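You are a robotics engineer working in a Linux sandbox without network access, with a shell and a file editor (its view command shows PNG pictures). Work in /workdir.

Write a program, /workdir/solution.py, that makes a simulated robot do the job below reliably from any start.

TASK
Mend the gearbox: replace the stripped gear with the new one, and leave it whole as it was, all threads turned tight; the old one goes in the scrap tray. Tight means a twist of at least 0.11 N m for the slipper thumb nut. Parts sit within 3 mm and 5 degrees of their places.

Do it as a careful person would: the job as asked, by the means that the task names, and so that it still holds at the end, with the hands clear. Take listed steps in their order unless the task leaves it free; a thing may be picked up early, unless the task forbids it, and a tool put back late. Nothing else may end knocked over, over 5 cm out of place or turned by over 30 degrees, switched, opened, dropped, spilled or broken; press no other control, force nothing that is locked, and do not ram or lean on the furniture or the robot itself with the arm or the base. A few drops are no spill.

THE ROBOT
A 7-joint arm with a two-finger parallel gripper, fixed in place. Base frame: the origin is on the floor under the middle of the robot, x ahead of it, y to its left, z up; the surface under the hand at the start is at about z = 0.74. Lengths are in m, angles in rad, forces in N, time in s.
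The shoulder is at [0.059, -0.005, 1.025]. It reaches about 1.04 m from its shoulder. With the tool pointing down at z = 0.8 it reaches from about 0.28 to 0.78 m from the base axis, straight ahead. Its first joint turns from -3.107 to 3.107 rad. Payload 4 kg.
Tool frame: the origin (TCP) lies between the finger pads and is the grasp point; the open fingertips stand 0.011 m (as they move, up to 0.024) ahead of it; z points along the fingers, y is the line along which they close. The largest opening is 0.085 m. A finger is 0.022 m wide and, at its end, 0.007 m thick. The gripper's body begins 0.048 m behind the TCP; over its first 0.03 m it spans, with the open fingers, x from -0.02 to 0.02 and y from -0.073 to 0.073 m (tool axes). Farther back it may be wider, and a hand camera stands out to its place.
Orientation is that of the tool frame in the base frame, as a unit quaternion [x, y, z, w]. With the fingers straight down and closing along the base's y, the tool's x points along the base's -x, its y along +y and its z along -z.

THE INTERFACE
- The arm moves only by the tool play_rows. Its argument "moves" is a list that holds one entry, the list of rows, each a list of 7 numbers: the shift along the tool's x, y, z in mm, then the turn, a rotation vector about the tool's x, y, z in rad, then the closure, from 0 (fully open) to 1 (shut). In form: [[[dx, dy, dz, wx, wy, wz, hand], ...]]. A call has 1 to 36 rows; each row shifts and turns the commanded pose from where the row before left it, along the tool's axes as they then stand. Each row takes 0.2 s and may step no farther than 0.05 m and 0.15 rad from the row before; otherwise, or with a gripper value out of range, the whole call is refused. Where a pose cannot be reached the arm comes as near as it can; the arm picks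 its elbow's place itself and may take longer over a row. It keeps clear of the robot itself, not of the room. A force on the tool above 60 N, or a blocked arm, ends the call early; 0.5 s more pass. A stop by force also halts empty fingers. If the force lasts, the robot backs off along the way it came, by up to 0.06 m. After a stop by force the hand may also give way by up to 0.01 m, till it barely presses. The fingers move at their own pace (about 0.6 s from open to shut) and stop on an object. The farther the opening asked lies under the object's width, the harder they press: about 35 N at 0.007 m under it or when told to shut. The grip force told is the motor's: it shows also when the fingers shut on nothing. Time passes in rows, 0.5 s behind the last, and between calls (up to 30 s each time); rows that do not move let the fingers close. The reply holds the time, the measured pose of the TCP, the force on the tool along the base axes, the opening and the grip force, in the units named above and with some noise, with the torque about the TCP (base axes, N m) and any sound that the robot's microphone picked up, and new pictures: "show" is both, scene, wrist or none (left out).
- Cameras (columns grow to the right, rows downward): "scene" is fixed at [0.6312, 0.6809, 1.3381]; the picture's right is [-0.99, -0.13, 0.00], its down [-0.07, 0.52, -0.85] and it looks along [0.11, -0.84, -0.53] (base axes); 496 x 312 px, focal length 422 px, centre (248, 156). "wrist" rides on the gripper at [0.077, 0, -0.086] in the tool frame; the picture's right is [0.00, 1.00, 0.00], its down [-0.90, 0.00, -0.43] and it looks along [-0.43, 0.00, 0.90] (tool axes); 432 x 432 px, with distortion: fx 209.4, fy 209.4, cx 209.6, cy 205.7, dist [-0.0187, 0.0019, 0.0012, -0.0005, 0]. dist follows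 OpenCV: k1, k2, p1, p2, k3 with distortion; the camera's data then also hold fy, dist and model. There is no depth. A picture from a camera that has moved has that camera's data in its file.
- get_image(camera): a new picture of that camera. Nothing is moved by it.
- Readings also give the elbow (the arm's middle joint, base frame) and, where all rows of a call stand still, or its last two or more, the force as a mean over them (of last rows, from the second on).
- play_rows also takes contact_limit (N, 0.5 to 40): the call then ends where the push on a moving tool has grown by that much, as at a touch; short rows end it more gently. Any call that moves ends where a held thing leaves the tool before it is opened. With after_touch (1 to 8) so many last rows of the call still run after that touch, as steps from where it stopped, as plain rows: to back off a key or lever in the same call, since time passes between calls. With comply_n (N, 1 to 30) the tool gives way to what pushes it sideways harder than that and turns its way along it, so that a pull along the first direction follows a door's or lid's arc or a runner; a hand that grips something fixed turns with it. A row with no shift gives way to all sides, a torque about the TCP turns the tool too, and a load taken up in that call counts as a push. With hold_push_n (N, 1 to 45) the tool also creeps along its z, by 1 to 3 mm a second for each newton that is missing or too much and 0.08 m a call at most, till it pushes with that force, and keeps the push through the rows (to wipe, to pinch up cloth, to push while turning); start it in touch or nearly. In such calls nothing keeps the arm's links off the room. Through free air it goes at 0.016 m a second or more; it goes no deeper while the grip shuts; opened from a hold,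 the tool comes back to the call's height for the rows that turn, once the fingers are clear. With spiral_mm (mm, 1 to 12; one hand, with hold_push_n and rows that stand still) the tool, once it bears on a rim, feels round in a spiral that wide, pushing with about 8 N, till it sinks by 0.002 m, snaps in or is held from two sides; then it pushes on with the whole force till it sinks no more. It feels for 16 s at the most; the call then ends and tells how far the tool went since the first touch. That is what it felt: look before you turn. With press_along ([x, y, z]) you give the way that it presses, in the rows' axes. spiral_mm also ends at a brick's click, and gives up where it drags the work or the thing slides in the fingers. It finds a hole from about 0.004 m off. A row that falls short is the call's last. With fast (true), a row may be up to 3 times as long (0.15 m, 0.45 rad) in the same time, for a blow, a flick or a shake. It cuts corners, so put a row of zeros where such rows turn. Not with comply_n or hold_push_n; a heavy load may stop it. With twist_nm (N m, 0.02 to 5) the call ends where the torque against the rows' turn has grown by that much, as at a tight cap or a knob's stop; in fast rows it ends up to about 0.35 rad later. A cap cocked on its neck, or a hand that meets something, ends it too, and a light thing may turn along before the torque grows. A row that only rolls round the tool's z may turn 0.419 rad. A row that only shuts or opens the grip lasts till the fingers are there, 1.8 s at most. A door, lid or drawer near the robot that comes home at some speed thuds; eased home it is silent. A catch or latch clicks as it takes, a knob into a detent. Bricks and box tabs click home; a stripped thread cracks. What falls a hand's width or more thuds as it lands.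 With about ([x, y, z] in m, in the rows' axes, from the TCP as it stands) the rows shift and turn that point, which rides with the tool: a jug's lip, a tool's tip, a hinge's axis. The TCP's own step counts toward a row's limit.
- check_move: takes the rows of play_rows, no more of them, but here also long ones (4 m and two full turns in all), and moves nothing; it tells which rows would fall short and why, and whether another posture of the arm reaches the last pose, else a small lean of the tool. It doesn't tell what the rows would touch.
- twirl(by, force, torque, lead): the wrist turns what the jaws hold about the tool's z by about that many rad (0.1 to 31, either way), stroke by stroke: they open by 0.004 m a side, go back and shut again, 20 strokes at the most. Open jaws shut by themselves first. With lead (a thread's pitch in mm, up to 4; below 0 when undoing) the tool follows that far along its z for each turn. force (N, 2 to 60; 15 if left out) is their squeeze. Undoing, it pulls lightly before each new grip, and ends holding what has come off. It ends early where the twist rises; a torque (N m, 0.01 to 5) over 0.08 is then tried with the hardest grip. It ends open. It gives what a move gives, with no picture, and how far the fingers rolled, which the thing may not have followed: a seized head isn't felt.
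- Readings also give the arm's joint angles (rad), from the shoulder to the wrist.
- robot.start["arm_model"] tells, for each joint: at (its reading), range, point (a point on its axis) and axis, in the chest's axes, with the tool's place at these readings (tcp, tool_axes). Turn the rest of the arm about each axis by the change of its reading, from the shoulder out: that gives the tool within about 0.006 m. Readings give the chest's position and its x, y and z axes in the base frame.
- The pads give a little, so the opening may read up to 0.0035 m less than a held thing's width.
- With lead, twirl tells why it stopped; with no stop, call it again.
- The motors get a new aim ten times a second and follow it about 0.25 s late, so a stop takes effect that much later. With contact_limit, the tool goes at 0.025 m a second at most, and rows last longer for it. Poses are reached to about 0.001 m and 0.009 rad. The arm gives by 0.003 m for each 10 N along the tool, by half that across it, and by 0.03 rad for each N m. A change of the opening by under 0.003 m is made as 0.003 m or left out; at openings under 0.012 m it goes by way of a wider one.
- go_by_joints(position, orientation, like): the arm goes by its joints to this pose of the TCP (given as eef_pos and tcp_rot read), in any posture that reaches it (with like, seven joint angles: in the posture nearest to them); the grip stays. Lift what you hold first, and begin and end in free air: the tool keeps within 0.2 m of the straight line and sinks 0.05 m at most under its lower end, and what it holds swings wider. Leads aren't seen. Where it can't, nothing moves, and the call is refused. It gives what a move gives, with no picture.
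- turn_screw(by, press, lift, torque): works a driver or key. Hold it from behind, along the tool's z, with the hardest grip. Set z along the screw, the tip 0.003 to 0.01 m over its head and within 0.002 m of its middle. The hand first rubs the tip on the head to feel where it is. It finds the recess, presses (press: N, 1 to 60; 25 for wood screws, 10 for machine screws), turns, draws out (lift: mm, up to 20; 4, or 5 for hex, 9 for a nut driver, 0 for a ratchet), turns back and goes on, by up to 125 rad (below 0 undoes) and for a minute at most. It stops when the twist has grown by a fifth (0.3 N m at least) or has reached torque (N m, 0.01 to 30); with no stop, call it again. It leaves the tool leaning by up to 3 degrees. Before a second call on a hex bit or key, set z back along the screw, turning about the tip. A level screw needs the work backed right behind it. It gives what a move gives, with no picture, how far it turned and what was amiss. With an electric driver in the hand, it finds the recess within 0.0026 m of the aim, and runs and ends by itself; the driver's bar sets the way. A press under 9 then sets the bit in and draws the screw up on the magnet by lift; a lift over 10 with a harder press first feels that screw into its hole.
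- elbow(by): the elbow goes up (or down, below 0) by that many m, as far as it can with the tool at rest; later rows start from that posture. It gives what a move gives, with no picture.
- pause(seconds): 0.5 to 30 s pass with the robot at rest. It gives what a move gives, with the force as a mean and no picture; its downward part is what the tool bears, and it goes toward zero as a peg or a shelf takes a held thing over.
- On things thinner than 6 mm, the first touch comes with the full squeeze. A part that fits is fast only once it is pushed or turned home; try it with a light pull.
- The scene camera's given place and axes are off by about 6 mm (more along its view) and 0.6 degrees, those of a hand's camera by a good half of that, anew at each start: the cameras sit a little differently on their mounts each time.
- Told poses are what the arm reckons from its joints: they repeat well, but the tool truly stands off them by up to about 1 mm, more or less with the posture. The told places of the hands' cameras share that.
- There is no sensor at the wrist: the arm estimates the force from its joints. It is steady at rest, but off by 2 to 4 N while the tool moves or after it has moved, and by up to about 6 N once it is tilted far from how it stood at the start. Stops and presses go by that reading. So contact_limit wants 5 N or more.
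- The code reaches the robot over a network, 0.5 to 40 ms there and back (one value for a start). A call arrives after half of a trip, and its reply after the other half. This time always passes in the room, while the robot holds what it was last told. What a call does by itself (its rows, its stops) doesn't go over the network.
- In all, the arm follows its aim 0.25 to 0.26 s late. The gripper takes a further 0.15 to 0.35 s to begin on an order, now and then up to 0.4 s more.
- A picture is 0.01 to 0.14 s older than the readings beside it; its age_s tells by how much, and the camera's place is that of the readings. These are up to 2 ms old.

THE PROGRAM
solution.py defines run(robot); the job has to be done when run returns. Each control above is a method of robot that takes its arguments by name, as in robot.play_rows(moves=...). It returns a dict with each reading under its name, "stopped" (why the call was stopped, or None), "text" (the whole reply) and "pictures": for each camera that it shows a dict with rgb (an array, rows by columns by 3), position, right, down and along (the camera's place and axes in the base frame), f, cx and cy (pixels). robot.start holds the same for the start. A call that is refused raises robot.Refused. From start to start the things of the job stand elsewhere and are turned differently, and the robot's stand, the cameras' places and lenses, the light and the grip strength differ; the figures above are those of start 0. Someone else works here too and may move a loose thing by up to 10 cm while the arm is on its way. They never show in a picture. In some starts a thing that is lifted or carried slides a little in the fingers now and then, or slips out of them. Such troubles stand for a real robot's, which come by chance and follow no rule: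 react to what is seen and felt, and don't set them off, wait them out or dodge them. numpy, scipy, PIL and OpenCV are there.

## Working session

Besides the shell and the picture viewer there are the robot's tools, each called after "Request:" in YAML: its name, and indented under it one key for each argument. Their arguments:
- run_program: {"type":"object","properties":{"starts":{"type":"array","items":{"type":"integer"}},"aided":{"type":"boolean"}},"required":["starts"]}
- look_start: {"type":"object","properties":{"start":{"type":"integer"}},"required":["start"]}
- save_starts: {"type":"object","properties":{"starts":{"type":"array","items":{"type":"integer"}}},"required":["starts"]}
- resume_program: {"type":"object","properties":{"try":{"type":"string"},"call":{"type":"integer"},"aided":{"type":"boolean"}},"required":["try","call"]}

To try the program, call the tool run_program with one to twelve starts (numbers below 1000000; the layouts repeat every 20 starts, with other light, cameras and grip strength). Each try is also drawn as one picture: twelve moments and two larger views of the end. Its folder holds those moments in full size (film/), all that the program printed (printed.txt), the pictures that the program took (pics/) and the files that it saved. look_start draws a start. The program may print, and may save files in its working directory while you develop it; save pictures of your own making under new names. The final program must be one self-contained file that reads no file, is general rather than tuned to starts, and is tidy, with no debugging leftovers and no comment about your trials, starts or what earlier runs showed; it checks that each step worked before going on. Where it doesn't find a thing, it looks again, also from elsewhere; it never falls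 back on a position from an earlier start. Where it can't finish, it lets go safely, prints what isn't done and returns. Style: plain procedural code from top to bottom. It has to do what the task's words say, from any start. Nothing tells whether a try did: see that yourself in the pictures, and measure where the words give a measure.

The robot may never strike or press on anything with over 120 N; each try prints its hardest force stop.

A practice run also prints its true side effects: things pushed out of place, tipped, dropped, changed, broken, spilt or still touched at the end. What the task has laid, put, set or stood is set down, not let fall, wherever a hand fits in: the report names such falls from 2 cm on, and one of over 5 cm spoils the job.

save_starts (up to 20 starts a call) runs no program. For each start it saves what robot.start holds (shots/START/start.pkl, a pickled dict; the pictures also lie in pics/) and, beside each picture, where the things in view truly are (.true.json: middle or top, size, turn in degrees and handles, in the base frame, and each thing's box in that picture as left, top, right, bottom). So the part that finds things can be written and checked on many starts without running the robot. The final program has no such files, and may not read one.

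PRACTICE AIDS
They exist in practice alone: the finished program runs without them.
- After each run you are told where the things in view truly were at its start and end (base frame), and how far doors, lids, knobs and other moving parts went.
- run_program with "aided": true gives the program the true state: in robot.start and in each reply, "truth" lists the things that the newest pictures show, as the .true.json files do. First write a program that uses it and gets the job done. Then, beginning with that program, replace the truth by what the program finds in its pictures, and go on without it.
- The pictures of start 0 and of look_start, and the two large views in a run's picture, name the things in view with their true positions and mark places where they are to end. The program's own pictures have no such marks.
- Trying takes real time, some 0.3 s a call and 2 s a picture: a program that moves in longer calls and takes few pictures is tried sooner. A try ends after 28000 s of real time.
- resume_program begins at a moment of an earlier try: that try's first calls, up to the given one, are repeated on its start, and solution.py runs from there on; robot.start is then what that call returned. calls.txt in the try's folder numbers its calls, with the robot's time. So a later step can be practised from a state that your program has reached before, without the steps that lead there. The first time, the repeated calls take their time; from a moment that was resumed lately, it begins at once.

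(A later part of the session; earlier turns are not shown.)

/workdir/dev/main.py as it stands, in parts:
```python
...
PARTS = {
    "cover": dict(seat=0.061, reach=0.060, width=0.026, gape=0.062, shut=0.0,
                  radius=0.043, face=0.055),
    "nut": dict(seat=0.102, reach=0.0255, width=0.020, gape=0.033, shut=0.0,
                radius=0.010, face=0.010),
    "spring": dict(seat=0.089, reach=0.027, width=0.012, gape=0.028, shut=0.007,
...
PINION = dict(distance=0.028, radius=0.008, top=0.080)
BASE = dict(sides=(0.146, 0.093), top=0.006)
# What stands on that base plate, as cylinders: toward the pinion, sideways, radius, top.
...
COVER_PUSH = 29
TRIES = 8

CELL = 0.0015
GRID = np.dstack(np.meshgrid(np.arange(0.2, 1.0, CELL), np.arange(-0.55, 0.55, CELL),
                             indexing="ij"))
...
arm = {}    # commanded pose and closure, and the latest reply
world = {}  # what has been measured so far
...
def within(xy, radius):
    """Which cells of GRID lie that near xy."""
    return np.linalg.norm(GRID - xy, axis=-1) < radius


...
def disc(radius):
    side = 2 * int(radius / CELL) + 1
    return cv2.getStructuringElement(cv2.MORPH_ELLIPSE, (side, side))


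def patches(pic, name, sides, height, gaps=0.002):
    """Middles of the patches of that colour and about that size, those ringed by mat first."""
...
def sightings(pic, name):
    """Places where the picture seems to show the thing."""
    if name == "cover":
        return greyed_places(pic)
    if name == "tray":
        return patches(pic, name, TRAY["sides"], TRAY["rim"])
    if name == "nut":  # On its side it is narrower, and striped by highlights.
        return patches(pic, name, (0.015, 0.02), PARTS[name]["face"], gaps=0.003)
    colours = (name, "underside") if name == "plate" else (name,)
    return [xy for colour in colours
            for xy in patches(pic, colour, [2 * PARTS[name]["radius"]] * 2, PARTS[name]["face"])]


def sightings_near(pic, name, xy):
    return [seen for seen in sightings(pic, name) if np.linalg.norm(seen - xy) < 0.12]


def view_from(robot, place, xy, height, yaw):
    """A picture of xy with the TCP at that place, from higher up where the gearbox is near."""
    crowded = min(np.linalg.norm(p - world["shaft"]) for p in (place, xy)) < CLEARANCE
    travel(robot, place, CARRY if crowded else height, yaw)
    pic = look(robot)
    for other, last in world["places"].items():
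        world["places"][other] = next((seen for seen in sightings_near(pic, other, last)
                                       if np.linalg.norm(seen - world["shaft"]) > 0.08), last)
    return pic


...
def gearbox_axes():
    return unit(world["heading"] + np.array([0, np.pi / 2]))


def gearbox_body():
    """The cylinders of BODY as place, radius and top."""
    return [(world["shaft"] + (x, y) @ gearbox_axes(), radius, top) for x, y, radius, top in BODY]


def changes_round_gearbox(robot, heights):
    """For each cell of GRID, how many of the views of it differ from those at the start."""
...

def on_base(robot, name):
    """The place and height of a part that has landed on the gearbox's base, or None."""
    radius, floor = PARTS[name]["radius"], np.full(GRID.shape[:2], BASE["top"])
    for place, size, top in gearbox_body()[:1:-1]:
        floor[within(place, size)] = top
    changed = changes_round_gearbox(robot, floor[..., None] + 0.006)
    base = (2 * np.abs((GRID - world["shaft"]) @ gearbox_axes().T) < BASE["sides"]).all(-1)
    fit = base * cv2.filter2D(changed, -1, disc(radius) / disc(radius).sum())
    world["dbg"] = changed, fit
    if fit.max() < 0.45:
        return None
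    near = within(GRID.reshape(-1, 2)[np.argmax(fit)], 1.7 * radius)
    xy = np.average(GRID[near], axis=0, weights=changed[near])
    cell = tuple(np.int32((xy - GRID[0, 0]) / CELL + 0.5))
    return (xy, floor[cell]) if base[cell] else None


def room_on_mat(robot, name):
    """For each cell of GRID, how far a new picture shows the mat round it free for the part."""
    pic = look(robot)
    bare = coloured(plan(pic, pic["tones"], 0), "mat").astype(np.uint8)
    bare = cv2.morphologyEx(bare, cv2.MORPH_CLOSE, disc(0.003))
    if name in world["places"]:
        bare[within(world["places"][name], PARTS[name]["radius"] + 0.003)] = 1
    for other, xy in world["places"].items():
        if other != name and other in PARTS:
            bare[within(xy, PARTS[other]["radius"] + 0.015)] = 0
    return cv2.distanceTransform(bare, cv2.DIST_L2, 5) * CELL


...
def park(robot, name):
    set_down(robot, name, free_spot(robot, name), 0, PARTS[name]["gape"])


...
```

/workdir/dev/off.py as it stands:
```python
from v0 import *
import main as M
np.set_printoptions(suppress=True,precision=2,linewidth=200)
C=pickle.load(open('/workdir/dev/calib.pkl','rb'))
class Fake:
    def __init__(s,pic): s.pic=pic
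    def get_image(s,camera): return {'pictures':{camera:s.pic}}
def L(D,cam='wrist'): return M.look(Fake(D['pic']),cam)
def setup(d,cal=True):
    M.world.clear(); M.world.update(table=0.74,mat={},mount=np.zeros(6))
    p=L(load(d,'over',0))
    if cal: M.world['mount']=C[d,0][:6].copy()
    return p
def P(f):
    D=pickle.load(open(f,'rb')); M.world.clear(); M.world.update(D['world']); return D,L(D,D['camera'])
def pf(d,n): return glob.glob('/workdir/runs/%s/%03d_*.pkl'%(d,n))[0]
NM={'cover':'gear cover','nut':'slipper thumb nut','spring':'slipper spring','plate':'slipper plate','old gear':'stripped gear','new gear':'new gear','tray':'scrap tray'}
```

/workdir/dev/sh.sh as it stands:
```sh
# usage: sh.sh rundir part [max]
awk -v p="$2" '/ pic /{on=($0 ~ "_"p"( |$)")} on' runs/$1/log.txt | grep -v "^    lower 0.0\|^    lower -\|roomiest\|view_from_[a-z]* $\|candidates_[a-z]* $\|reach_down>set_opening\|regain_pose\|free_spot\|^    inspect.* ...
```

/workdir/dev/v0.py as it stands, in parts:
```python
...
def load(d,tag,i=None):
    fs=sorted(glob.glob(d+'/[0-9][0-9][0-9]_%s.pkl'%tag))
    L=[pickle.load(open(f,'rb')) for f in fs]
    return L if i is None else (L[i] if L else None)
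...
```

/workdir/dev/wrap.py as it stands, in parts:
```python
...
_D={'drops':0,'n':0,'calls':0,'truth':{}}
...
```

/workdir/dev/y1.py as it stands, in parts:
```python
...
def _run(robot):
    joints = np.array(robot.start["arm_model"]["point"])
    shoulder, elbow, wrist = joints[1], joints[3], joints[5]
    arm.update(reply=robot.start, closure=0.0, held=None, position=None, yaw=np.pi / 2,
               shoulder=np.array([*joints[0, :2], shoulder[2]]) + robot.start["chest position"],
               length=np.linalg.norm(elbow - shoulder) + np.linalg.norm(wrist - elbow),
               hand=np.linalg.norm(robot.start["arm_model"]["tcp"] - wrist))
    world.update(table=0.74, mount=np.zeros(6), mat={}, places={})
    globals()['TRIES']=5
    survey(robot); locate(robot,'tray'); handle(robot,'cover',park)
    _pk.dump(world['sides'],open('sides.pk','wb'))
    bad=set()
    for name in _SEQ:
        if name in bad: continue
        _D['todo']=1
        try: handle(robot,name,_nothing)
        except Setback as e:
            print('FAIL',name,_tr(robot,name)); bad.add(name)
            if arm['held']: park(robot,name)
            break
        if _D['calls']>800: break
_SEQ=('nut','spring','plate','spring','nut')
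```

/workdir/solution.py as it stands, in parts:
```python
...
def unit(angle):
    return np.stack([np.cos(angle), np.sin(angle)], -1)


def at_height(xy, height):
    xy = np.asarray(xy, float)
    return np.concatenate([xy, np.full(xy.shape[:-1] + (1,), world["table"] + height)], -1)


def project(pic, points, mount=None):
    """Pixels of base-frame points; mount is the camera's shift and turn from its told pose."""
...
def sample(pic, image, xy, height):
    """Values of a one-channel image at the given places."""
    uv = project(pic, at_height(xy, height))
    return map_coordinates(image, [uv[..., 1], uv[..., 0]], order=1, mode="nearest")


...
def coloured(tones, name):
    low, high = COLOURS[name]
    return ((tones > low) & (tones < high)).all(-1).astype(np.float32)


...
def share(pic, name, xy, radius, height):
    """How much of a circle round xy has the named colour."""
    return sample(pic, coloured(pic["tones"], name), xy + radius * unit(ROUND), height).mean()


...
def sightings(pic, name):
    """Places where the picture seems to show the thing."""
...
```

Request:
run_program:
  starts: [232,233,234,235,236,237,238,239,240,241,242,243]
  aided: true

```text
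start 232: the program ran to its end; ended at 4393 s after 2706 calls; force stops 0; side effects: none; picture: runs/043_start232/film.png
truly, at the start (base frame, m): new gear middle [0.675, 0.155, 0.761], turned -90.0 degrees; slipper plate middle [0.69, 0.0, 0.823], turned -90.0 degrees; slipper thumb nut middle [0.69, 0.0, 0.847], turned -90.0 degrees; gear cover middle [0.69, -0.008, 0.828], turned -90.0 degrees; stripped gear middle [0.69, 0.0, 0.815], turned -90.0 degrees; scrap tray top [0.68, -0.185, 0.744], turned -90.0 degrees
truly, at the end (base frame, m): new gear middle [0.675, 0.155, 0.761], turned -90.0 degrees; slipper plate middle [0.634, 0.0, 0.746], turned -90.0 degrees; slipper spring middle [0.505, 0.0, 0.746], turned -162.0 degrees; slipper thumb nut middle [0.559, -0.032, 0.745], turned -105.0 degrees; gear cover middle [0.559, 0.071, 0.767], turned -93.0 degrees; stripped gear middle [0.69, 0.0, 0.815], turned -90.0 degrees; scrap tray top [0.68, -0.185, 0.744], turned -90.0 degrees; scrap tray middle [0.68, -0.185, 0.754], turned -90.0 degrees; leaflet middle [0.973, 0.025, 0.873], turned -86.0 degrees
nut: DROP (84, 17) ([-168, -51, 10], 90)
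nut: it isn't in the fingers
spring: DROP (211, 42) ([-40, -12, 12], 0)
spring: it isn't in the fingers
spring: it isn't in the fingers
plate: DROP (340, 66) ([-56, -2, 6], 180)
plate: the plate wasn't found
plate: the plate wasn't found
plate: the plate wasn't found
plate: the plate wasn't found
FAIL plate ([-56, -2, 6], 180)

start 233: the program ran to its end; ended at 1269 s after 477 calls; force stops 0; side effects: none; picture: runs/043_start233/film.png
truly, at the start (base frame, m): new gear middle [0.575, 0.205, 0.761], turned -90.0 degrees; slipper plate middle [0.59, 0.05, 0.823], turned -90.0 degrees; slipper thumb nut middle [0.59, 0.05, 0.847], turned -90.0 degrees; gear cover middle [0.59, 0.042, 0.828], turned -90.0 degrees; stripped gear middle [0.59, 0.05, 0.815], turned -90.0 degrees; scrap tray top [0.58, -0.135, 0.744], turned -90.0 degrees; scrap tray middle [0.58, -0.135, 0.754], turned -90.0 degrees
truly, at the end (base frame, m): new gear middle [0.575, 0.205, 0.761], turned -90.0 degrees; slipper plate middle [0.461, 0.198, 0.745], turned 20.0 degrees; slipper thumb nut middle [0.482, 0.131, 0.745], turned 15.0 degrees; gear cover middle [0.458, 0.014, 0.767], turned -90.0 degrees; stripped gear middle [0.59, 0.05, 0.815], turned -90.0 degrees; scrap tray top [0.58, -0.135, 0.744], turned -90.0 degrees; scrap tray middle [0.58, -0.135, 0.754], turned -90.0 degrees; leaflet middle [0.789, -0.069, 0.873], turned -97.0 degrees
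nut: DROP (90, 17) ([-315, -416, 10], 90)
spring: DROP (194, 36) ([-81, -45, 6], 0)
plate: DROP (248, 47) ([-84, 91, 5], 0)
spring: DROP (307, 60) ([-92, -22, 6], 90)
nut: it isn't between the fingers
nut: it isn't between the fingers
nut: it isn't between the fingers
nut: it isn't between the fingers
nut: it isn't between the fingers
FAIL nut ([-108, 81, 5], 0)

start 234: the program ran to its end; ended at 683 s after 375 calls; force stops 0; side effects: gb nut on the floor; picture: runs/043_start234/film.png
truly, at the start (base frame, m): new gear middle [0.675, 0.205, 0.761], turned -90.0 degrees; slipper plate middle [0.69, 0.05, 0.823], turned -90.0 degrees; slipper thumb nut middle [0.69, 0.05, 0.847], turned -90.0 degrees; gear cover middle [0.69, 0.042, 0.828], turned -90.0 degrees; stripped gear middle [0.69, 0.05, 0.815], turned -90.0 degrees; scrap tray top [0.776, 0.179, 0.744], turned 100.0 degrees
truly, at the end (base frame, m): new gear middle [0.675, 0.205, 0.761], turned -90.0 degrees; slipper plate middle [0.69, 0.05, 0.823], turned -90.0 degrees; slipper spring middle [0.69, 0.05, 0.835], turned -90.0 degrees; gear cover middle [0.569, 0.103, 0.767], turned -90.0 degrees; stripped gear middle [0.69, 0.05, 0.815], turned -90.0 degrees; scrap tray top [0.776, 0.179, 0.744], turned 100.0 degrees
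nut: DROP (80, 16) ([-408, -601, -730], 90)
nut: the nut wasn't found
nut: the nut wasn't found
nut: the nut wasn't found
nut: the nut wasn't found
FAIL nut None

start 235: the program ran to its end; ended at 822 s after 383 calls; force stops 0; side effects: none; picture: runs/043_start235/film.png
truly, at the start (base frame, m): new gear middle [0.675, 0.205, 0.761], turned -90.0 degrees; slipper plate middle [0.69, 0.05, 0.823], turned -90.0 degrees; slipper thumb nut middle [0.69, 0.05, 0.847], turned -90.0 degrees; gear cover middle [0.69, 0.042, 0.828], turned -90.0 degrees; stripped gear middle [0.69, 0.05, 0.815], turned -90.0 degrees; scrap tray top [0.68, -0.135, 0.744], turned -90.0 degrees
truly, at the end (base frame, m): new gear middle [0.675, 0.205, 0.761], turned -90.0 degrees; slipper plate middle [0.69, 0.05, 0.823], turned -90.0 degrees; slipper spring middle [0.604, 0.056, 0.746], turned 174.0 degrees; slipper thumb nut middle [0.593, -0.047, 0.745], turned -133.0 degrees; gear cover middle [0.555, 0.038, 0.767], turned -90.0 degrees; stripped gear middle [0.69, 0.05, 0.815], turned -90.0 degrees; scrap tray middle [0.68, -0.135, 0.754], turned -90.0 degrees; leaflet middle [0.976, 0.113, 0.873], turned -88.0 degrees
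nut: DROP (82, 17) ([-171, 139, 5], 180)
nut: it isn't in the fingers
spring: DROP (179, 39) ([-93, -49, 6], 90)
spring: it isn't in the fingers
spring: it isn't in the fingers
spring: the move fell short (stopped in row 1: the held thing left the tool; the commanded pose is now the measured one)
spring: the fingers didn't get hold of it
FAIL spring ([-85, 6, 6], 90)

start 236: the program ran to its end; ended at 922 s after 463 calls; force stops 0; side effects: none; picture: runs/043_start236/film.png
truly, at the start (base frame, m): new gear middle [0.725, 0.155, 0.761], turned -90.0 degrees; slipper plate middle [0.74, 0.0, 0.823], turned -90.0 degrees; slipper thumb nut middle [0.74, 0.0, 0.847], turned -90.0 degrees; gear cover middle [0.74, -0.008, 0.828], turned -90.0 degrees; stripped gear middle [0.74, 0.0, 0.815], turned -90.0 degrees; scrap tray top [0.73, -0.185, 0.744], turned -90.0 degrees
truly, at the end (base frame, m): new gear middle [0.725, 0.155, 0.761], turned -90.0 degrees; slipper plate middle [0.74, 0.0, 0.823], turned -90.0 degrees; gear cover middle [0.605, -0.01, 0.767], turned -90.0 degrees; stripped gear middle [0.74, 0.0, 0.815], turned -90.0 degrees; scrap tray top [0.73, -0.185, 0.744], turned -90.0 degrees; scrap tray middle [0.73, -0.185, 0.754], turned -90.0 degrees
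nut: DROP (84, 17) ([-600, 164, -684], 90)
nut: the nut wasn't found
nut: the nut wasn't found
nut: the nut wasn't found
nut: the nut wasn't found
FAIL nut None

start 237: the program ran to its end; ended at 1382 s after 535 calls; force stops 0; side effects: none; picture: runs/043_start237/film.png
truly, at the start (base frame, m): new gear middle [0.675, 0.205, 0.761], turned -90.0 degrees; slipper plate middle [0.69, 0.05, 0.823], turned -90.0 degrees; slipper thumb nut middle [0.69, 0.05, 0.847], turned -90.0 degrees; gear cover middle [0.69, 0.042, 0.828], turned -90.0 degrees; stripped gear middle [0.69, 0.05, 0.815], turned -90.0 degrees; scrap tray top [0.68, -0.135, 0.744], turned -90.0 degrees; scrap tray middle [0.68, -0.135, 0.754], turned -90.0 degrees
truly, at the end (base frame, m): new gear middle [0.675, 0.205, 0.761], turned -90.0 degrees; slipper plate middle [0.525, -0.056, 0.745], turned 94.0 degrees; slipper spring middle [0.589, -0.04, 0.746], turned -75.0 degrees; slipper thumb nut middle [0.579, 0.162, 0.745], turned -132.0 degrees; gear cover middle [0.556, 0.062, 0.767], turned -92.0 degrees; stripped gear middle [0.69, 0.05, 0.815], turned -90.0 degrees; scrap tray top [0.68, -0.135, 0.744], turned -90.0 degrees; scrap tray middle [0.68, -0.135, 0.754], turned -90.0 degrees; leaflet middle [0.92, 0.035, 0.873], turned -84.0 degrees
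nut: DROP (82, 17) ([-88, 48, 5], 180)
spring: DROP (136, 28) ([-57, 16, 6], 90)
plate: DROP (273, 53) None
spring: DROP (383, 73) ([-41, -6, 12], 90)
nut: it isn't between the fingers
nut: it isn't between the fingers
nut: it isn't between the fingers
nut: it isn't between the fingers
nut: it isn't between the fingers
FAIL nut ([-112, 112, 5], 180)

start 238: the program ran to its end; ended at 1799 s after 1042 calls; force stops 0; side effects: none; picture: runs/043_start238/film.png
truly, at the start (base frame, m): new gear middle [0.625, 0.205, 0.761], turned -90.0 degrees; slipper plate middle [0.64, 0.05, 0.823], turned -90.0 degrees; slipper thumb nut middle [0.64, 0.05, 0.847], turned -90.0 degrees; gear cover middle [0.64, 0.042, 0.828], turned -90.0 degrees; stripped gear middle [0.64, 0.05, 0.815], turned -90.0 degrees; scrap tray top [0.63, -0.135, 0.744], turned -90.0 degrees
truly, at the end (base frame, m): new gear middle [0.625, 0.205, 0.761], turned -90.0 degrees; slipper plate middle [0.479, -0.027, 0.745], turned 38.0 degrees; slipper spring middle [0.622, 0.045, 0.824], turned -106.0 degrees; slipper thumb nut middle [0.545, -0.045, 0.745], turned 110.0 degrees; gear cover middle [0.544, 0.116, 0.767], turned -91.0 degrees; stripped gear middle [0.64, 0.049, 0.815], turned -89.0 degrees; scrap tray top [0.63, -0.135, 0.744], turned -90.0 degrees; leaflet middle [0.898, 0.027, 0.873], turned -100.0 degrees; scrap tray middle [0.63, -0.135, 0.754], turned -90.0 degrees
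nut: DROP (82, 17) ([-124, -44, 5], 180)
spring: DROP (136, 28) ([-52, -98, 6], 90)
plate: DROP (272, 53) None
spring: DROP (406, 77) ([-18, -5, 84], 180)
spring: the spring wasn't found
spring: the spring wasn't found
spring: the spring wasn't found
spring: the spring wasn't found
FAIL spring ([-18, -5, 84], 180)

start 239: the program ran to its end; ended at 1469 s after 600 calls; force stops 0; side effects: none; picture: runs/043_start239/film.png
truly, at the start (base frame, m): new gear middle [0.625, 0.055, 0.761], turned -90.0 degrees; slipper plate middle [0.64, -0.1, 0.823], turned -90.0 degrees; slipper thumb nut middle [0.64, -0.1, 0.847], turned -90.0 degrees; gear cover middle [0.64, -0.108, 0.828], turned -90.0 degrees; stripped gear middle [0.64, -0.1, 0.815], turned -90.0 degrees; scrap tray top [0.63, -0.285, 0.744], turned -90.0 degrees; scrap tray middle [0.63, -0.285, 0.754], turned -90.0 degrees; leaflet middle [0.819, -0.019, 0.873], turned -91.0 degrees
truly, at the end (base frame, m): 
nut: DROP (84, 17) ([-210, 36, 10], 90)
nut: it isn't in the fingers
spring: DROP (226, 46) None
plate: DROP (365, 72) None
spring: DROP (427, 85) None
spring: the fingers can't get round it
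nut: it isn't between the fingers
nut: it isn't between the fingers
nut: it isn't between the fingers
nut: it isn't between the fingers
nut: it isn't between the fingers
FAIL nut None

start 240: the program ran to its end; ended at 1234 s after 490 calls; force stops 0; side effects: none; picture: runs/043_start240/film.png
truly, at the start (base frame, m): new gear middle [0.725, 0.155, 0.761], turned -90.0 degrees; slipper plate middle [0.74, 0.0, 0.823], turned -90.0 degrees; slipper thumb nut middle [0.74, 0.0, 0.847], turned -90.0 degrees; gear cover middle [0.74, -0.008, 0.828], turned -90.0 degrees; stripped gear middle [0.74, 0.0, 0.815], turned -90.0 degrees; scrap tray top [0.73, -0.185, 0.744], turned -90.0 degrees
truly, at the end (base frame, m): new gear middle [0.725, 0.155, 0.761], turned -90.0 degrees; slipper plate middle [0.543, 0.018, 0.745], turned 161.0 degrees; slipper spring middle [0.642, 0.097, 0.746], turned -154.0 degrees; slipper thumb nut middle [0.613, 0.048, 0.745], turned 138.0 degrees; gear cover middle [0.614, -0.057, 0.767], turned -90.0 degrees; stripped gear middle [0.74, 0.0, 0.815], turned -90.0 degrees; scrap tray top [0.73, -0.185, 0.744], turned -90.0 degrees; scrap tray middle [0.73, -0.185, 0.754], turned -90.0 degrees; leaflet middle [0.993, 0.03, 0.873], turned -107.0 degrees
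nut: DROP (84, 17) ([-89, 101, 5], 0)
spring: DROP (138, 28) ([-186, 20, 6], 90)
plate: DROP (236, 46) ([-39, -21, 11], 0)
spring: DROP (316, 58) ([-111, 17, 6], 90)
nut: it isn't between the fingers
nut: it isn't between the fingers
nut: it isn't between the fingers
nut: it isn't between the fingers
nut: it isn't between the fingers
FAIL nut ([-127, 47, 5], 0)

start 241: the program ran to its end; ended at 1549 s after 630 calls; force stops 0; side effects: none; picture: runs/043_start241/film.png
truly, at the start (base frame, m): new gear middle [0.625, 0.055, 0.761], turned -90.0 degrees; slipper plate middle [0.64, -0.1, 0.823], turned -90.0 degrees; slipper thumb nut middle [0.64, -0.1, 0.847], turned -90.0 degrees; gear cover middle [0.64, -0.108, 0.828], turned -90.0 degrees; stripped gear middle [0.64, -0.1, 0.815], turned -90.0 degrees; scrap tray top [0.63, -0.285, 0.744], turned -90.0 degrees
truly, at the end (base frame, m): new gear middle [0.625, 0.055, 0.761], turned -90.0 degrees; slipper plate middle [0.457, -0.206, 0.745], turned 107.0 degrees; slipper spring middle [0.525, -0.184, 0.746], turned 83.0 degrees; slipper thumb nut middle [0.55, 0.0, 0.745], turned -75.0 degrees; gear cover middle [0.494, -0.104, 0.767], turned -92.0 degrees; stripped gear middle [0.64, -0.1, 0.815], turned -90.0 degrees; scrap tray top [0.63, -0.285, 0.744], turned -90.0 degrees; scrap tray middle [0.63, -0.285, 0.754], turned -90.0 degrees; leaflet middle [0.929, -0.209, 0.873], turned -98.0 degrees
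nut: DROP (84, 17) ([-95, -7, 5], 180)
spring: DROP (138, 28) ([-96, 13, 6], 90)
plate: DROP (270, 53) ([-129, -46, 8], 158)
spring: DROP (380, 73) ([-125, -33, 6], 90)
spring: something is in the way
spring: something is in the way
spring: something is in the way
nut: it isn't between the fingers
nut: it isn't between the fingers
nut: it isn't between the fingers
nut: it isn't between the fingers
nut: it isn't between the fingers
FAIL nut ([-89, 100, 5], 180)

start 242: the program ran to its end; ended at 1442 s after 542 calls; force stops 0; side effects: none; picture: runs/043_start242/film.png
truly, at the start (base frame, m): new gear middle [0.575, 0.055, 0.761], turned -90.0 degrees; slipper plate middle [0.59, -0.1, 0.823], turned -90.0 degrees; slipper thumb nut middle [0.59, -0.1, 0.847], turned -90.0 degrees; gear cover middle [0.59, -0.108, 0.828], turned -90.0 degrees; stripped gear middle [0.59, -0.1, 0.815], turned -90.0 degrees; scrap tray top [0.58, -0.285, 0.744], turned -90.0 degrees
truly, at the end (base frame, m): new gear middle [0.575, 0.055, 0.761], turned -90.0 degrees; slipper plate middle [0.44, -0.247, 0.745], turned -45.0 degrees; slipper spring middle [0.434, -0.007, 0.746], turned -53.0 degrees; slipper thumb nut middle [0.494, -0.004, 0.745], turned 14.0 degrees; gear cover middle [0.455, -0.105, 0.767], turned -90.0 degrees; stripped gear middle [0.59, -0.1, 0.815], turned -90.0 degrees; scrap tray top [0.58, -0.285, 0.744], turned -90.0 degrees; scrap tray middle [0.58, -0.285, 0.754], turned -90.0 degrees; leaflet middle [0.837, -0.196, 0.873], turned -97.0 degrees
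nut: DROP (84, 17) ([-67, -52, 5], 180)
nut: it isn't in the fingers
spring: DROP (179, 39) ([-204, 46, 6], 90)
plate: DROP (313, 64) ([-237, 175, 6], 180)
spring: DROP (436, 87) ([-34, -23, 12], 180)
nut: it isn't between the fingers
nut: it isn't between the fingers
nut: it isn't between the fingers
nut: it isn't between the fingers
nut: it isn't between the fingers
FAIL nut ([-96, 96, 5], 180)

start 243: the program ran to its end; ended at 1780 s after 1004 calls; force stops 0; side effects: none; picture: runs/043_start243/film.png
truly, at the start (base frame, m): new gear middle [0.725, 0.105, 0.761], turned -90.0 degrees; slipper plate middle [0.74, -0.05, 0.823], turned -90.0 degrees; slipper spring middle [0.74, -0.05, 0.835], turned -90.0 degrees; slipper thumb nut middle [0.74, -0.05, 0.847], turned -90.0 degrees; gear cover middle [0.74, -0.058, 0.828], turned -90.0 degrees; stripped gear middle [0.74, -0.05, 0.815], turned -90.0 degrees; scrap tray top [0.73, -0.235, 0.744], turned -90.0 degrees
truly, at the end (base frame, m): new gear middle [0.725, 0.105, 0.761], turned -90.0 degrees; slipper plate middle [0.618, -0.205, 0.745], turned -172.0 degrees; slipper spring middle [0.734, -0.062, 0.824], turned 134.0 degrees; gear cover middle [0.616, -0.11, 0.767], turned -90.0 degrees; stripped gear middle [0.74, -0.05, 0.815], turned -90.0 degrees; scrap tray top [0.73, -0.235, 0.744], turned -90.0 degrees; scrap tray middle [0.73, -0.235, 0.754], turned -90.0 degrees
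nut: DROP (88, 18) ([-103, -7, 5], 0)
spring: DROP (142, 29) ([-153, 116, 6], 90)
plate: DROP (280, 55) ([-63, 26, 6], 180)
spring: DROP (631, 136) ([-6, -14, 84], 0)
spring: the spring wasn't found
spring: the spring wasn't found
spring: the spring wasn't found
spring: the spring wasn't found
FAIL spring ([-6, -14, 84], 0)
```

```bash
cd /workdir/dev; cp main_v4.py ../solution.py; cat > t38.py <<'E'
from off import *
import cv2,sys
d='042_start223'; ims=[]
for n in (42,47,49,50,53,57,59,64):
    D,pic=P(pf(d,n)); xy=np.array([.657,-.021])
    t=[round(float(np.median(M.sample(pic,pic['tones'][...,i],xy+.011*M.unit(M.ROUND),.011))),2) for i in range(3)]
    print(n,t,'share',round(M.share(pic,'underside',xy,.011,.011),2),np.round(M.sightings(pic,'plate'),3).tolist())
    u,v=M.project(pic,M.at_height(xy,.01)).astype(int); m=M.coloured(pic['tones'],'underside')
    im=np.pad(np.dstack([pic['rgb'][...,::-1],m*255]),((60,60),(60,60),(0,0)))[max(v,0):max(v,0)+120,max(u,0):max(u,0)+120]
    if im.shape[:2]==(120,120): ims.append(np.vstack([im[...,:3],im[...,[3,3,3]]]))
cv2.imwrite('../m1.png',cv2.resize(np.hstack(ims).astype(np.uint8),None,fx=1.5,fy=1.5))
E
python3 t38.py
```

```text
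42 [0.3, -0.38, 0.17] share 1.0 [[0.655, -0.016]]
47 [0.31, -0.41, -0.02] share 1.0 [[0.646, 0.052], [0.655, -0.018]]
49 [0.0, 0.01, -0.36] share 0.18 [[0.646, 0.048]]
50 [0.35, -0.53, 0.01] share 1.0 [[0.644, 0.043], [0.653, -0.031]]
53 [0.34, -0.52, 0.04] share 1.0 [[0.646, 0.049], [0.657, -0.021]]
57 [0.34, -0.5, 0.07] share 1.0 [[0.66, -0.018], [0.792, -0.066]]
59 [0.34, -0.52, 0.12] share 1.0 [[0.647, 0.05], [0.658, -0.022], [0.711, -0.104]]
64 [0.3, -0.38, 0.11] share 1.0 [[0.653, -0.02]]
```

View /workdir/m1.png

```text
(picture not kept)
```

```bash
cd /workdir; cmp solution.py dev/main_v4.py && echo "solution = v4"; cd runs; for d in 235 241 232; do echo "=== $d"; grep -n "!!\|DROP\|on_base (\|inspect \|ahead\|touch_down\|free_spot \[\|lane\|^==" 043_start$d/log.txt | grep -v "None$" | cut -c1-175 | sed -e "s/stopped in row/row/; s/; the commanded pose.*//; s/'foot': 0.0, //" | awk -v d=$d '(d==235&&NR>17&&NR<52)||(d==241&&/DROP spring/&&++c==2){p=1} d==241&&p&&n++<22{print} d==235&&NR>17&&NR<52{print} d==232&&/DROP spring/{q=1} d==232&&q&&m++<14{print}'; done
```

```text
solution = v4
=== 235
108:#162 play_rows _nothing>park>set_down>touch_down>move {'contact_limit': 6} t 452.3 p [0.5922, -0.0459, 0.7659] F [-0.1, 1.2, 1.1] Tz 0.11 o 0.0196 g 31.9 ['touch']
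109:    touch_down -0.3
111:== spring _nothing
119:   ahead -1.11 turn -180.0
120:   DROP spring ([-93, -49, 6], 90)
137:    inspect spring {'xy': [593.7, 1.5], 'tilt': 90.0, 'heading': 150.0, 'fit': 326.5}
146:   ahead -6.66 turn 60.0
148:    free_spot [584. 140.]
150:#230 play_rows pick_up>pull_clear>park>set_down>touch_down>move {'contact_limit': 6} t 557.9 p [0.5842, 0.1403, 0.7666] F [-1.1, 0.7, 1.2] Tz 0.02 o 0.0133 g 22.2 ['touch'
151:    touch_down 0.8
158:    inspect spring {'xy': [583.1, 134.4], 'tilt': 90.0, 'heading': 0.0, 'fit': 391.2}
159:#252 pic 058 wrist free_lane-room_on_mat_spring 
160:   lane (array([0.43, 0.1 ]), np.float64(1.5707963267948966))
167:   ahead -0.10 turn -180.0
168:#263 play_rows pick_up>stand_up>set_down>touch_down>move {'contact_limit': 6} t 620.7 p [0.4258, 0.0991, 0.7644] F [-1.6, 0.3, 0.7] Tz 0.23 o 0.0126 g 19.6 ['touch']
169:    touch_down -0.2
175:   ahead 7.60 turn -90.0
181:    inspect spring {'xy': [426.0, 102.4], 'tilt': 0.0, 'heading': -90.0, 'fit': 987.0999755859375, 'scatter': 0.0}
188:   ahead -0.03 turn -180.0
190:    free_spot [584. 140.]
193:   !! #294 check_hold it isn't in the fingers [0.5993, 0.1272, 0.8905] 0.0063 0.0 row 7: the held thing left the tool
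208:    inspect spring {'xy': [625.4, 105.1], 'tilt': 0.0, 'heading': -90.0, 'fit': 933.2999877929688, 'scatter': 0.1}
215:   ahead -0.35 turn -277.5
217:    free_spot [584. 140.]
220:   !! #336 check_hold it isn't in the fingers [0.5838, 0.1401, 0.8894] 0.0052 0.2 None ['heard: thud']
222:   !! #337 on_gearbox the move fell short (row 1: the held thing left the tool
238:    inspect spring {'xy': [601.6, 58.2], 'tilt': 90.0, 'heading': 90.0, 'fit': 349.1}
248:   !! #382 grip the fingers didn't get hold of it [0.6084, 0.0585, 0.7659] 0.0281 0.0 None []
249:   !! #382 handle no success with the spring in 5 tries [0.6084, 0.0585, 0.7659] 0.0281 0.0 None []
=== 241
245:   DROP spring ([-125, -33, 6], 90)
261:    inspect spring {'xy': [514.4, -132.8], 'tilt': 90.0, 'heading': 30.0, 'fit': 420.5}
270:   ahead -6.51 turn -277.5
272:    free_spot [ 521. -196.]
274:#432 play_rows pick_up>pull_clear>park>set_down>touch_down>move {'contact_limit': 6} t 942.3 p [0.521, -0.1963, 0.7644] F [1.0, -0.3, 0.8] Tz 0.01 o 0.0132 g 29.5 ['touch'
275:    touch_down 0.1
282:    inspect spring {'xy': [520.6, -202.2], 'tilt': 90.0, 'heading': 0.0, 'fit': 430.1}
283:#454 pic 091 wrist free_lane-room_on_mat_spring 
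284:   lane (array([ 0.35, -0.15]), np.float64(1.5707963267948966))
291:   ahead -0.25 turn -180.0
292:#465 play_rows pick_up>stand_up>set_down>touch_down>move {'contact_limit': 6} t 1006.1 p [0.3546, -0.1507, 0.7645] F [1.0, 1.1, 1.8] Tz -0.04 o 0.0125 g 25.0 ['touch']
293:    touch_down 0.1
299:   ahead 7.60 turn -90.0
305:    inspect spring {'xy': [353.6, -148.9], 'tilt': 0.0, 'heading': -90.0, 'fit': 959.2999877929688, 'scatter': 0.0}
312:   ahead -0.15 turn -105.0
314:    free_spot [509.  -65.5]
316:#498 play_rows _nothing>park>set_down>touch_down>move {'contact_limit': 6} t 1073.2 p [0.51, -0.0652, 0.7881] F [1.5, -0.9, 1.8] Tz -0.07 o 0.0125 g 24.2 ['touch']
317:    touch_down 20.7
318:   !! #498 park something is in the way [0.51, -0.0652, 0.7881] 0.0125 24.2 row 3: the force on the tool changed by as much as was asked
320:    free_spot [504.5 -97. ]
322:#506 play_rows park>set_down>touch_down>move {'contact_limit': 6} t 1088.0 p [0.5076, -0.0975, 0.8156] F [-3.0, 1.9, 11.7] Tz -0.03 o 0.0125 g 25.3 ['touch']
323:    touch_down 48.2
=== 232
141:   DROP spring ([-40, -12, 12], 0)
150:    on_base (array([-39.8,  -9.4]), np.float64(0.006))
159:   ahead -10.53 turn -210.7
162:    free_spot [575.  168.5]
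164:#247 play_rows clear_base>park>set_down>touch_down>move {'contact_limit': 6} t 609.6 p [0.5746, 0.1681, 0.7686] F [0.6, -1.6, 1.0] Tz 0.1 o 0.0123 g 19.2 ['touch']
165:#248 play_rows clear_base>park>set_down>touch_down>move {'contact_limit': 6} t 610.8 p [0.575, 0.1683, 0.7684] F [0.4, -1.9, 0.8] Tz 0.09 o 0.0123 g 19.2 ['touch']
166:    touch_down 2.4
169:    inspect spring {'xy': [575.0, 166.1], 'tilt': 0.0, 'heading': -120.1, 'fit': 994.7000122070312, 'scatter': 0.0}
176:   ahead 0.71 turn -180.0
178:   !! #262 check_hold it isn't in the fingers [0.5748, 0.1655, 0.8894] 0.0069 0.0 row 14: the held thing left the tool
189:    inspect spring {'xy': [573.4, 166.2], 'tilt': 0.0, 'heading': -120.1, 'fit': 993.5, 'scatter': 0.0}
196:   ahead 0.25 turn -180.0
198:   !! #289 check_hold it isn't in the fingers [0.573, 0.1663, 0.8329] 0.0069 0.1 row 8: the held thing left the tool
209:    inspect spring {'xy': [573.0, 165.3], 'tilt': 0.0, 'heading': -120.1, 'fit': 966.4000244140625, 'scatter': 0.1}
```

```bash
cd /workdir/dev; cat > t39.py <<'E'
from off import *
import sys
last=None
for f in sorted(glob.glob('../runs/043_start241/*.pkl')):
    D=pickle.load(open(f,'rb')); p=D['world'].get('places',{}).get('cover')
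    t=[t['centre'][:2] for t in D['truth'] or [] if t['name']=='gear cover' and 'centre' in t]
    if p is not None and (last is None or np.linalg.norm(p-last)>.006): print(f.split('/')[-1],np.round(p*1e3),t); last=p
E
python3 t39.py; grep -n "cover \[" ../runs/043_start241/log.txt | grep -o "^[0-9]*:#[0-9]* pic [0-9]*\|cover \[[^]]*\]" | paste - - | head
```

```text
016_on_gearbox_nut.pkl [505. -97.] [[0.504, -0.105]]
036_how_it_lies-view_from_spring.pkl [ 494. -100.] [[0.496, -0.105]]
037_how_it_lies-view_from_spring.pkl [ 488. -106.] [[0.496, -0.105]]
039_room_beside-room_on_mat_spring.pkl [ 494. -106.] [[0.496, -0.105]]
047_free_lane-room_on_mat_spring.pkl [ 500. -100.] [[0.496, -0.105]]
068_approach-room_on_mat_plate.pkl [494. -94.] [[0.494, -0.104]]
080_how_it_lies-view_from_spring.pkl [ 494. -106.] [[0.494, -0.104]]
081_how_it_lies-view_from_spring.pkl [ 488. -106.] [[0.494, -0.104]]
083_room_beside-room_on_mat_spring.pkl [ 494. -106.] [[0.494, -0.104]]
088_how_it_lies-view_from_spring.pkl [494. -94.] [[0.494, -0.104]]
094_approach-room_on_mat_spring.pkl [ 410. -136.] []
105_room_beside-room_on_mat_spring.pkl [ 494. -100.] [[0.494, -0.104]]
2:#2 pic 000	cover [0.64, -0.108, 0.828]
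32:#48 pic 015	cover ['cover [0.639, -0.108, 0.889]
40:#59 pic 016	cover [0.504, -0.105, 0.767]
60:#91 pic 017	cover [0.499, -0.104, 0.767]
96:#143 pic 028	cover [0.496, -0.105, 0.767]
180:#277 pic 053	cover [0.494, -0.104, 0.767]
248:#385 pic 073	cover [0.494, -0.104, 0.767]
```

```bash
cd /workdir/dev; nproc; cat > t40.py <<'E'
from off import *
import sys,os,cv2
from multiprocessing import Pool
cv2.setNumThreads(1)
def job(d):
    out=[]; T={}
    for f in sorted(glob.glob(d+'/*.pkl')):
        D=pickle.load(open(f,'rb')); 
        vis=set()
        for t in D['truth'] or []:
            if 'centre' in t: T[t['name']]=np.array(t['centre'][:2]); vis.add(t['name'])
        if 'view_from' not in f or not D['truth']: continue
        D,pic=P(f)
        for n,last in M.world['places'].items():
            if NM[n] not in T or n==D['held']: continue
            new=next((s for s in M.sightings_near(pic,n,last) if np.linalg.norm(s-M.world['shaft'])>.08),None)
            if new is None or np.linalg.norm(new-last)<.02: continue
            uv=M.project(pic,M.at_height(last,0.01))
            out.append((f[8:],n,round(np.linalg.norm(last-T[NM[n]])*1e3),round(np.linalg.norm(new-T[NM[n]])*1e3),NM[n] in vis,uv.round().astype(int).tolist(),round(M.share(pic,'mat',last,.8*M.PARTS[n]['radius'] if n in M.PARTS else .04,0),2),round(np.linalg.norm(last-pic['position'][:2])*1e3)))
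    return out
ds=[d for d in sorted(glob.glob('../runs/0[34]*')) if d[8:11] in('037','038','043')]
with Pool(8) as p: R=sum(p.map(job,ds),[])
pickle.dump(R,open('t40.pkl','wb'))
good=[r for r in R if r[3]<25]; bad=[r for r in R if r[3]>=25]
print(len(good),len(bad))
for r in bad[:30]: print('BAD',r[0][:17],*r[1:])
for r in good[:14]: print('ok',r[0][:17],*r[1:])
E
time python3 t40.py
```

```text
2
141 119
BAD 037_start183/025_ tray 1 34 True [109, 0] 0.0 133
BAD 037_start183/046_ tray 1 35 True [108, -3] 0.0 137
BAD 037_start184/056_ tray 1 32 True [112, 5] 0.0 128
BAD 037_start189/059_ tray 1 37 True [110, -7] 0.0 136
BAD 037_start192/034_ cover 8 127 True [104, -97] 1.0 105
BAD 037_start192/046_ tray 1 36 True [110, -6] 0.0 130
BAD 037_start193/028_ tray 1 52 True [435, 106] 0.0 258
BAD 037_start193/036_ tray 3 52 True [434, 108] 0.0 257
BAD 037_start193/071_ tray 1 37 True [21, 4] 0.0 137
BAD 037_start193/074_ tray 19 46 True [18, 135] 0.28 152
BAD 037_start194/038_ tray 1 35 True [30, 13] 0.0 111
BAD 037_start194/046_ tray 22 42 True [106, 289] 0.01 333
BAD 037_start194/054_ tray 10 38 True [18, 255] 0.17 258
BAD 037_start195/055_ tray 0 34 True [111, 1] 0.0 131
BAD 037_start197/039_ tray 1 28 True [122, 14] 0.0 120
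BAD 037_start197/064_ tray 1 28 True [125, 17] 0.0 115
BAD 037_start198/053_ tray 1 33 True [35, 13] 0.0 139
BAD 037_start199/030_ tray 8 33 True [103, 8] 0.08 135
BAD 037_start199/032_ cover 14 131 True [165, -53] 1.0 81
BAD 037_start199/062_ tray 1 36 True [104, -5] 0.0 139
BAD 037_start199/069_ tray 2 40 True [20, 21] 0.0 203
BAD 038_start148/032_ tray 1 28 True [295, 12] 0.0 114
BAD 038_start165/037_ tray 2 32 True [105, 2] 0.0 134
BAD 038_start168/032_ tray 2 26 True [33, 41] 0.0 121
BAD 038_start168/054_ tray 1 28 True [35, 207] 0.0 171
BAD 038_start168/061_ tray 1 27 True [265, 295] 0.02 213
BAD 038_start179/049_ tray 2 31 True [38, 9] 0.0 137
BAD 038_start179/052_ tray 12 46 True [12, 137] 0.22 165
BAD 038_start182/036_ tray 2 45 True [52, -6] 0.0 185
BAD 038_start182/084_ tray 2 45 True [53, -8] 0.0 184
ok 037_start183/031_ tray 34 3 True [207, 108] 0.2 1
ok 037_start183/056_ tray 35 18 True [270, 29] 0.27 68
ok 037_start183/056_ cover 4 21 True [95, 199] 1.0 128
ok 037_start183/057_ cover 21 5 True [177, 194] 1.0 76
ok 037_start184/026_ spring 74 2 True [207, 106] 1.0 1
ok 037_start184/031_ spring 50 2 True [207, 106] 1.0 0
ok 037_start189/034_ spring 52 1 True [214, 101] 1.0 1
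ok 037_start192/037_ plate 80 4 True [207, 101] 1.0 0
ok 037_start192/046_ cover 134 15 True [206, 278] 1.0 255
ok 037_start192/051_ cover 10 11 True [330, 197] 1.0 135
ok 037_start192/052_ tray 36 22 True [332, 44] 0.26 92
ok 037_start193/026_ nut 79 2 True [208, 101] 1.0 0
ok 037_start193/029_ tray 52 1 True [195, 114] 0.42 19
ok 037_start193/037_ tray 52 1 True [194, 114] 0.42 19
real	2m51.509s
user	3m45.008s
sys	1m11.136s
```

```bash
cd /workdir/dev; python3 - <<'E'
import pickle,numpy as np,collections
R=pickle.load(open('t40.pkl','rb'))
def inview(r,m): u,v=r[5]; return m<u<432-m and m<v<300
for m in (-999,0,20,40):
    c=collections.Counter((r[1],'bad' if r[3]>=25 else 'good') for r in R if m==-999 or inview(r,m)); print(m,sorted(c.items()))
for r in R:
    if r[3]>=25 and r[1]!='tray' and inview(r,20): print(r[0][:17],*r[1:])
E
```

```text
-999 [(('cover', 'bad'), 5), (('cover', 'good'), 13), (('new gear', 'good'), 3), (('nut', 'good'), 4), (('plate', 'bad'), 5), (('plate', 'good'), 8), (('spring', 'good'), 11), (('tray', 'bad'), 109), (('tray', 'good'), 102)]
0 [(('cover', 'bad'), 2), (('cover', 'good'), 13), (('new gear', 'good'), 3), (('nut', 'good'), 4), (('plate', 'bad'), 3), (('plate', 'good'), 7), (('spring', 'good'), 11), (('tray', 'bad'), 34), (('tray', 'good'), 102)]
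20 [(('cover', 'bad'), 2), (('cover', 'good'), 13), (('new gear', 'good'), 3), (('nut', 'good'), 4), (('plate', 'bad'), 3), (('plate', 'good'), 7), (('spring', 'good'), 11), (('tray', 'bad'), 6), (('tray', 'good'), 102)]
40 [(('cover', 'bad'), 2), (('cover', 'good'), 12), (('new gear', 'good'), 3), (('nut', 'good'), 4), (('plate', 'bad'), 3), (('plate', 'good'), 7), (('spring', 'good'), 11), (('tray', 'bad'), 4), (('tray', 'good'), 96)]
038_start191/205_ cover 12 127 True [382, 70] 1.0 190
043_start238/107_ plate 6 116 True [325, 282] 0.32 342
043_start238/252_ plate 6 116 True [324, 282] 0.33 341
043_start240/074_ plate 1 81 True [297, 287] 0.08 196
043_start243/104_ cover 11 124 True [373, 84] 1.0 150
```

```bash
cd /workdir/dev; python3 - <<'E'
s=open('main.py').read()
def rep(a,b):
    global s
    assert s.count(a)==1,(a,s.count(a))
    s=s.replace(a,b)
def between(a,b,new):
    global s
    i=s.index(a); j=s.index(b,i); s=s[:i]+new+s[j:]
between('''    colours = (name, "underside") if name == "plate"''','''def view_from''','''    sides, face = [2 * PARTS[name]["radius"]] * 2, PARTS[name]["face"]
    if name == "plate":  # Its underside is told from the nut by its size.
        return patches(pic, name, sides, face) + patches(pic, "underside", (0.045, 0.045), 0.011)
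    return patches(pic, name, sides, face)


def sightings_near(pic, name, xy):
    """The sightings near xy, the nearest first."""
    return sorted((seen for seen in sightings(pic, name) if np.linalg.norm(seen - xy) < 0.12),
                  key=lambda seen: np.linalg.norm(seen - xy))


def in_view(pic, xy):
    """Whether the place lies well inside a wrist picture, and ahead of the fingers."""
    column, row = project(pic, at_height(xy, 0)) / len(pic["rgb"])
    return 0.14 < column < 0.86 and 0.1 < row < 0.62


''')
rep('''        world["places"][other] = next((seen for seen in sightings_near(pic, other, last)
                                       if np.linalg.norm(seen - world["shaft"]) > 0.08), last)
''','''        if in_view(pic, last):
            world["places"][other] = next((seen for seen in sightings_near(pic, other, last)
                                           if np.linalg.norm(seen - world["shaft"]) > 0.08), last)
''')
between("def on_base(","def room_on_mat",'''def on_base(robot, name):
    """The place and height of a part that lies on or against the gearbox's base, or None."""
    radius = PARTS[name]["radius"]
    beyond = (np.abs((GRID - world["shaft"]) @ gearbox_axes().T) - BASE["extent"]).max(-1)
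    floor = BASE["top"] * (beyond < 0)
    for place, size, top in gearbox_body()[:1:-1]:
        floor[within(place, size)] = top
    changed = changes_round_gearbox(robot, floor[..., None] + 0.006)
    fit = cv2.filter2D(changed, -1, disc(radius) / disc(radius).sum()) * (beyond < radius)
    world["dbg"] = changed, fit
    if fit.max() < 0.45:
        return None
    near = within(GRID.reshape(-1, 2)[np.argmax(fit)], 1.7 * radius)
    xy = np.average(GRID[near], axis=0, weights=changed[near])
    cell = tuple(np.int32((xy - GRID[0, 0]) / CELL + 0.5))
    return (xy, floor[cell]) if beyond[cell] < radius + 0.002 else None


''')
rep("BASE = dict(sides=(0.146, 0.093), top=0.006)","BASE = dict(extent=(0.073, 0.0465), top=0.006)")
rep("TRIES = 8","TRIES = 10")
open('main.py','w').write(s)
y=open('y1.py').read()
y=y.replace("_SEQ=('nut','spring','plate','spring','nut')","_SEQ=('nut','spring','spring','spring','plate','plate')").replace("""            if arm['held']: park(robot,name)
            break
        if _D['calls']>800: break
""","""            if arm['held']: park(robot,name)
            if name!='nut': break
        if _D['calls']>900: break
""").replace("['TRIES']=5","['TRIES']=6")
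open('y1.py','w').write(y)
E
python3 t37.py 043 2>&1 | cut -c1-120 | tail -32; cat > t41.py <<'E'
from off import *
import cv2
n=hit=fp=0
for d in ('042_start223','043_start242','043_start243','043_start241','043_start238'):
    for f in sorted(glob.glob('../runs/%s/*_plate.pkl'%d))[::2]:
        D,pic=P(f); t=[t for t in D['truth'] or [] if t['name']==NM['plate'] and 'centre' in t]
        if not t or t[0]['tilt']<120 or D['held'] or D['camera']!='wrist' or not M.in_view(pic,np.array(t[0]['centre'][:2])): continue
        s=M.sightings(pic,'plate'); e=[np.linalg.norm(x-t[0]['centre'][:2]) for x in s]
        n+=1; hit+=min(e+[1])<.012; fp+=sum(.02<x<.15 for x in e)
        if min(e+[1])>=.012: print('miss',f[8:],np.round((np.array(t[0]['centre'][:2])-M.world['shaft'])*1e3)) if n%3==0 else 0
print(n,hit,fp)
E
python3 t41.py
```

```text
232 043 spring ([-40, -12, 12], 0) fit 0.97 (array([-39.7,  -9.3]), 6)
232 067 plate ([-56, -2, 6], 180) fit 0.97 (array([-57.3,   0.3]), 0)
233 048 plate ([-84, 91, 5], 0) fit 0.24 None
237 029 spring ([-57, 16, 6], 90) fit 0.81 (array([-54.3,  15.4]), 0)
237 074 spring ([-41, -6, 12], 90) fit 0.99 (array([-40.1,  -5.3]), 6)
238 054 plate [] fit 0.99 (array([-59. ,  28.9]), 0)
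238 078 spring ([-18, -5, 84], 180) fit 0.03 None
239 047 spring [] fit 0.42 None
239 086 spring [] fit 0.86 (array([-53.9, -13.7]), 0)
240 047 plate ([-39, -21, 11], 0) fit 1.00 (array([-39.8, -19.3]), 6)
242 018 nut ([-67, -52, 5], 180) fit 0.49 None
242 088 spring ([-34, -23, 12], 180) fit 1.00 (array([-33.1, -23. ]), 6)
243 056 plate ([-63, 26, 6], 180) fit 0.97 (array([-62.9,  27.8]), 0)
243 137 spring ([-6, -14, 84], 0) fit 0.08 None
miss 043_start242/069_locate-candidates_plate.pkl [-237.  175.]
miss 043_start243/058_on_base-changes_round_gearbox_plate.pkl [-63.  26.]
miss 043_start243/066_how_it_lies-view_from_plate.pkl [-63.  26.]
miss 043_start243/116_how_it_lies-view_from_plate.pkl [-63.  26.]
68 58 5
```

```bash
cd /workdir/dev; sed -i 's/ if n%3==0 else 0/ if d!="043_start243" else 0/; s/\*1e3))/*1e3),len(M.patches(pic,"underside",(.032,.032),.003)),len(s))/' t41.py; python3 t41.py; cat main.py wrap.py y1.py > ../solution.py; python3 -m py_compile ../solution.py
```

```text
miss 042_start223/135_locate-candidates_plate.pkl [-83.  29.] 1 0
miss 043_start242/069_locate-candidates_plate.pkl [-237.  175.] 2 1
miss 043_start242/077_free_lane-room_on_mat_plate.pkl [-237.  175.] 3 0
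miss 043_start241/064_free_lane-room_on_mat_plate.pkl [-129.  -46.] 2 0
68 58 5
```

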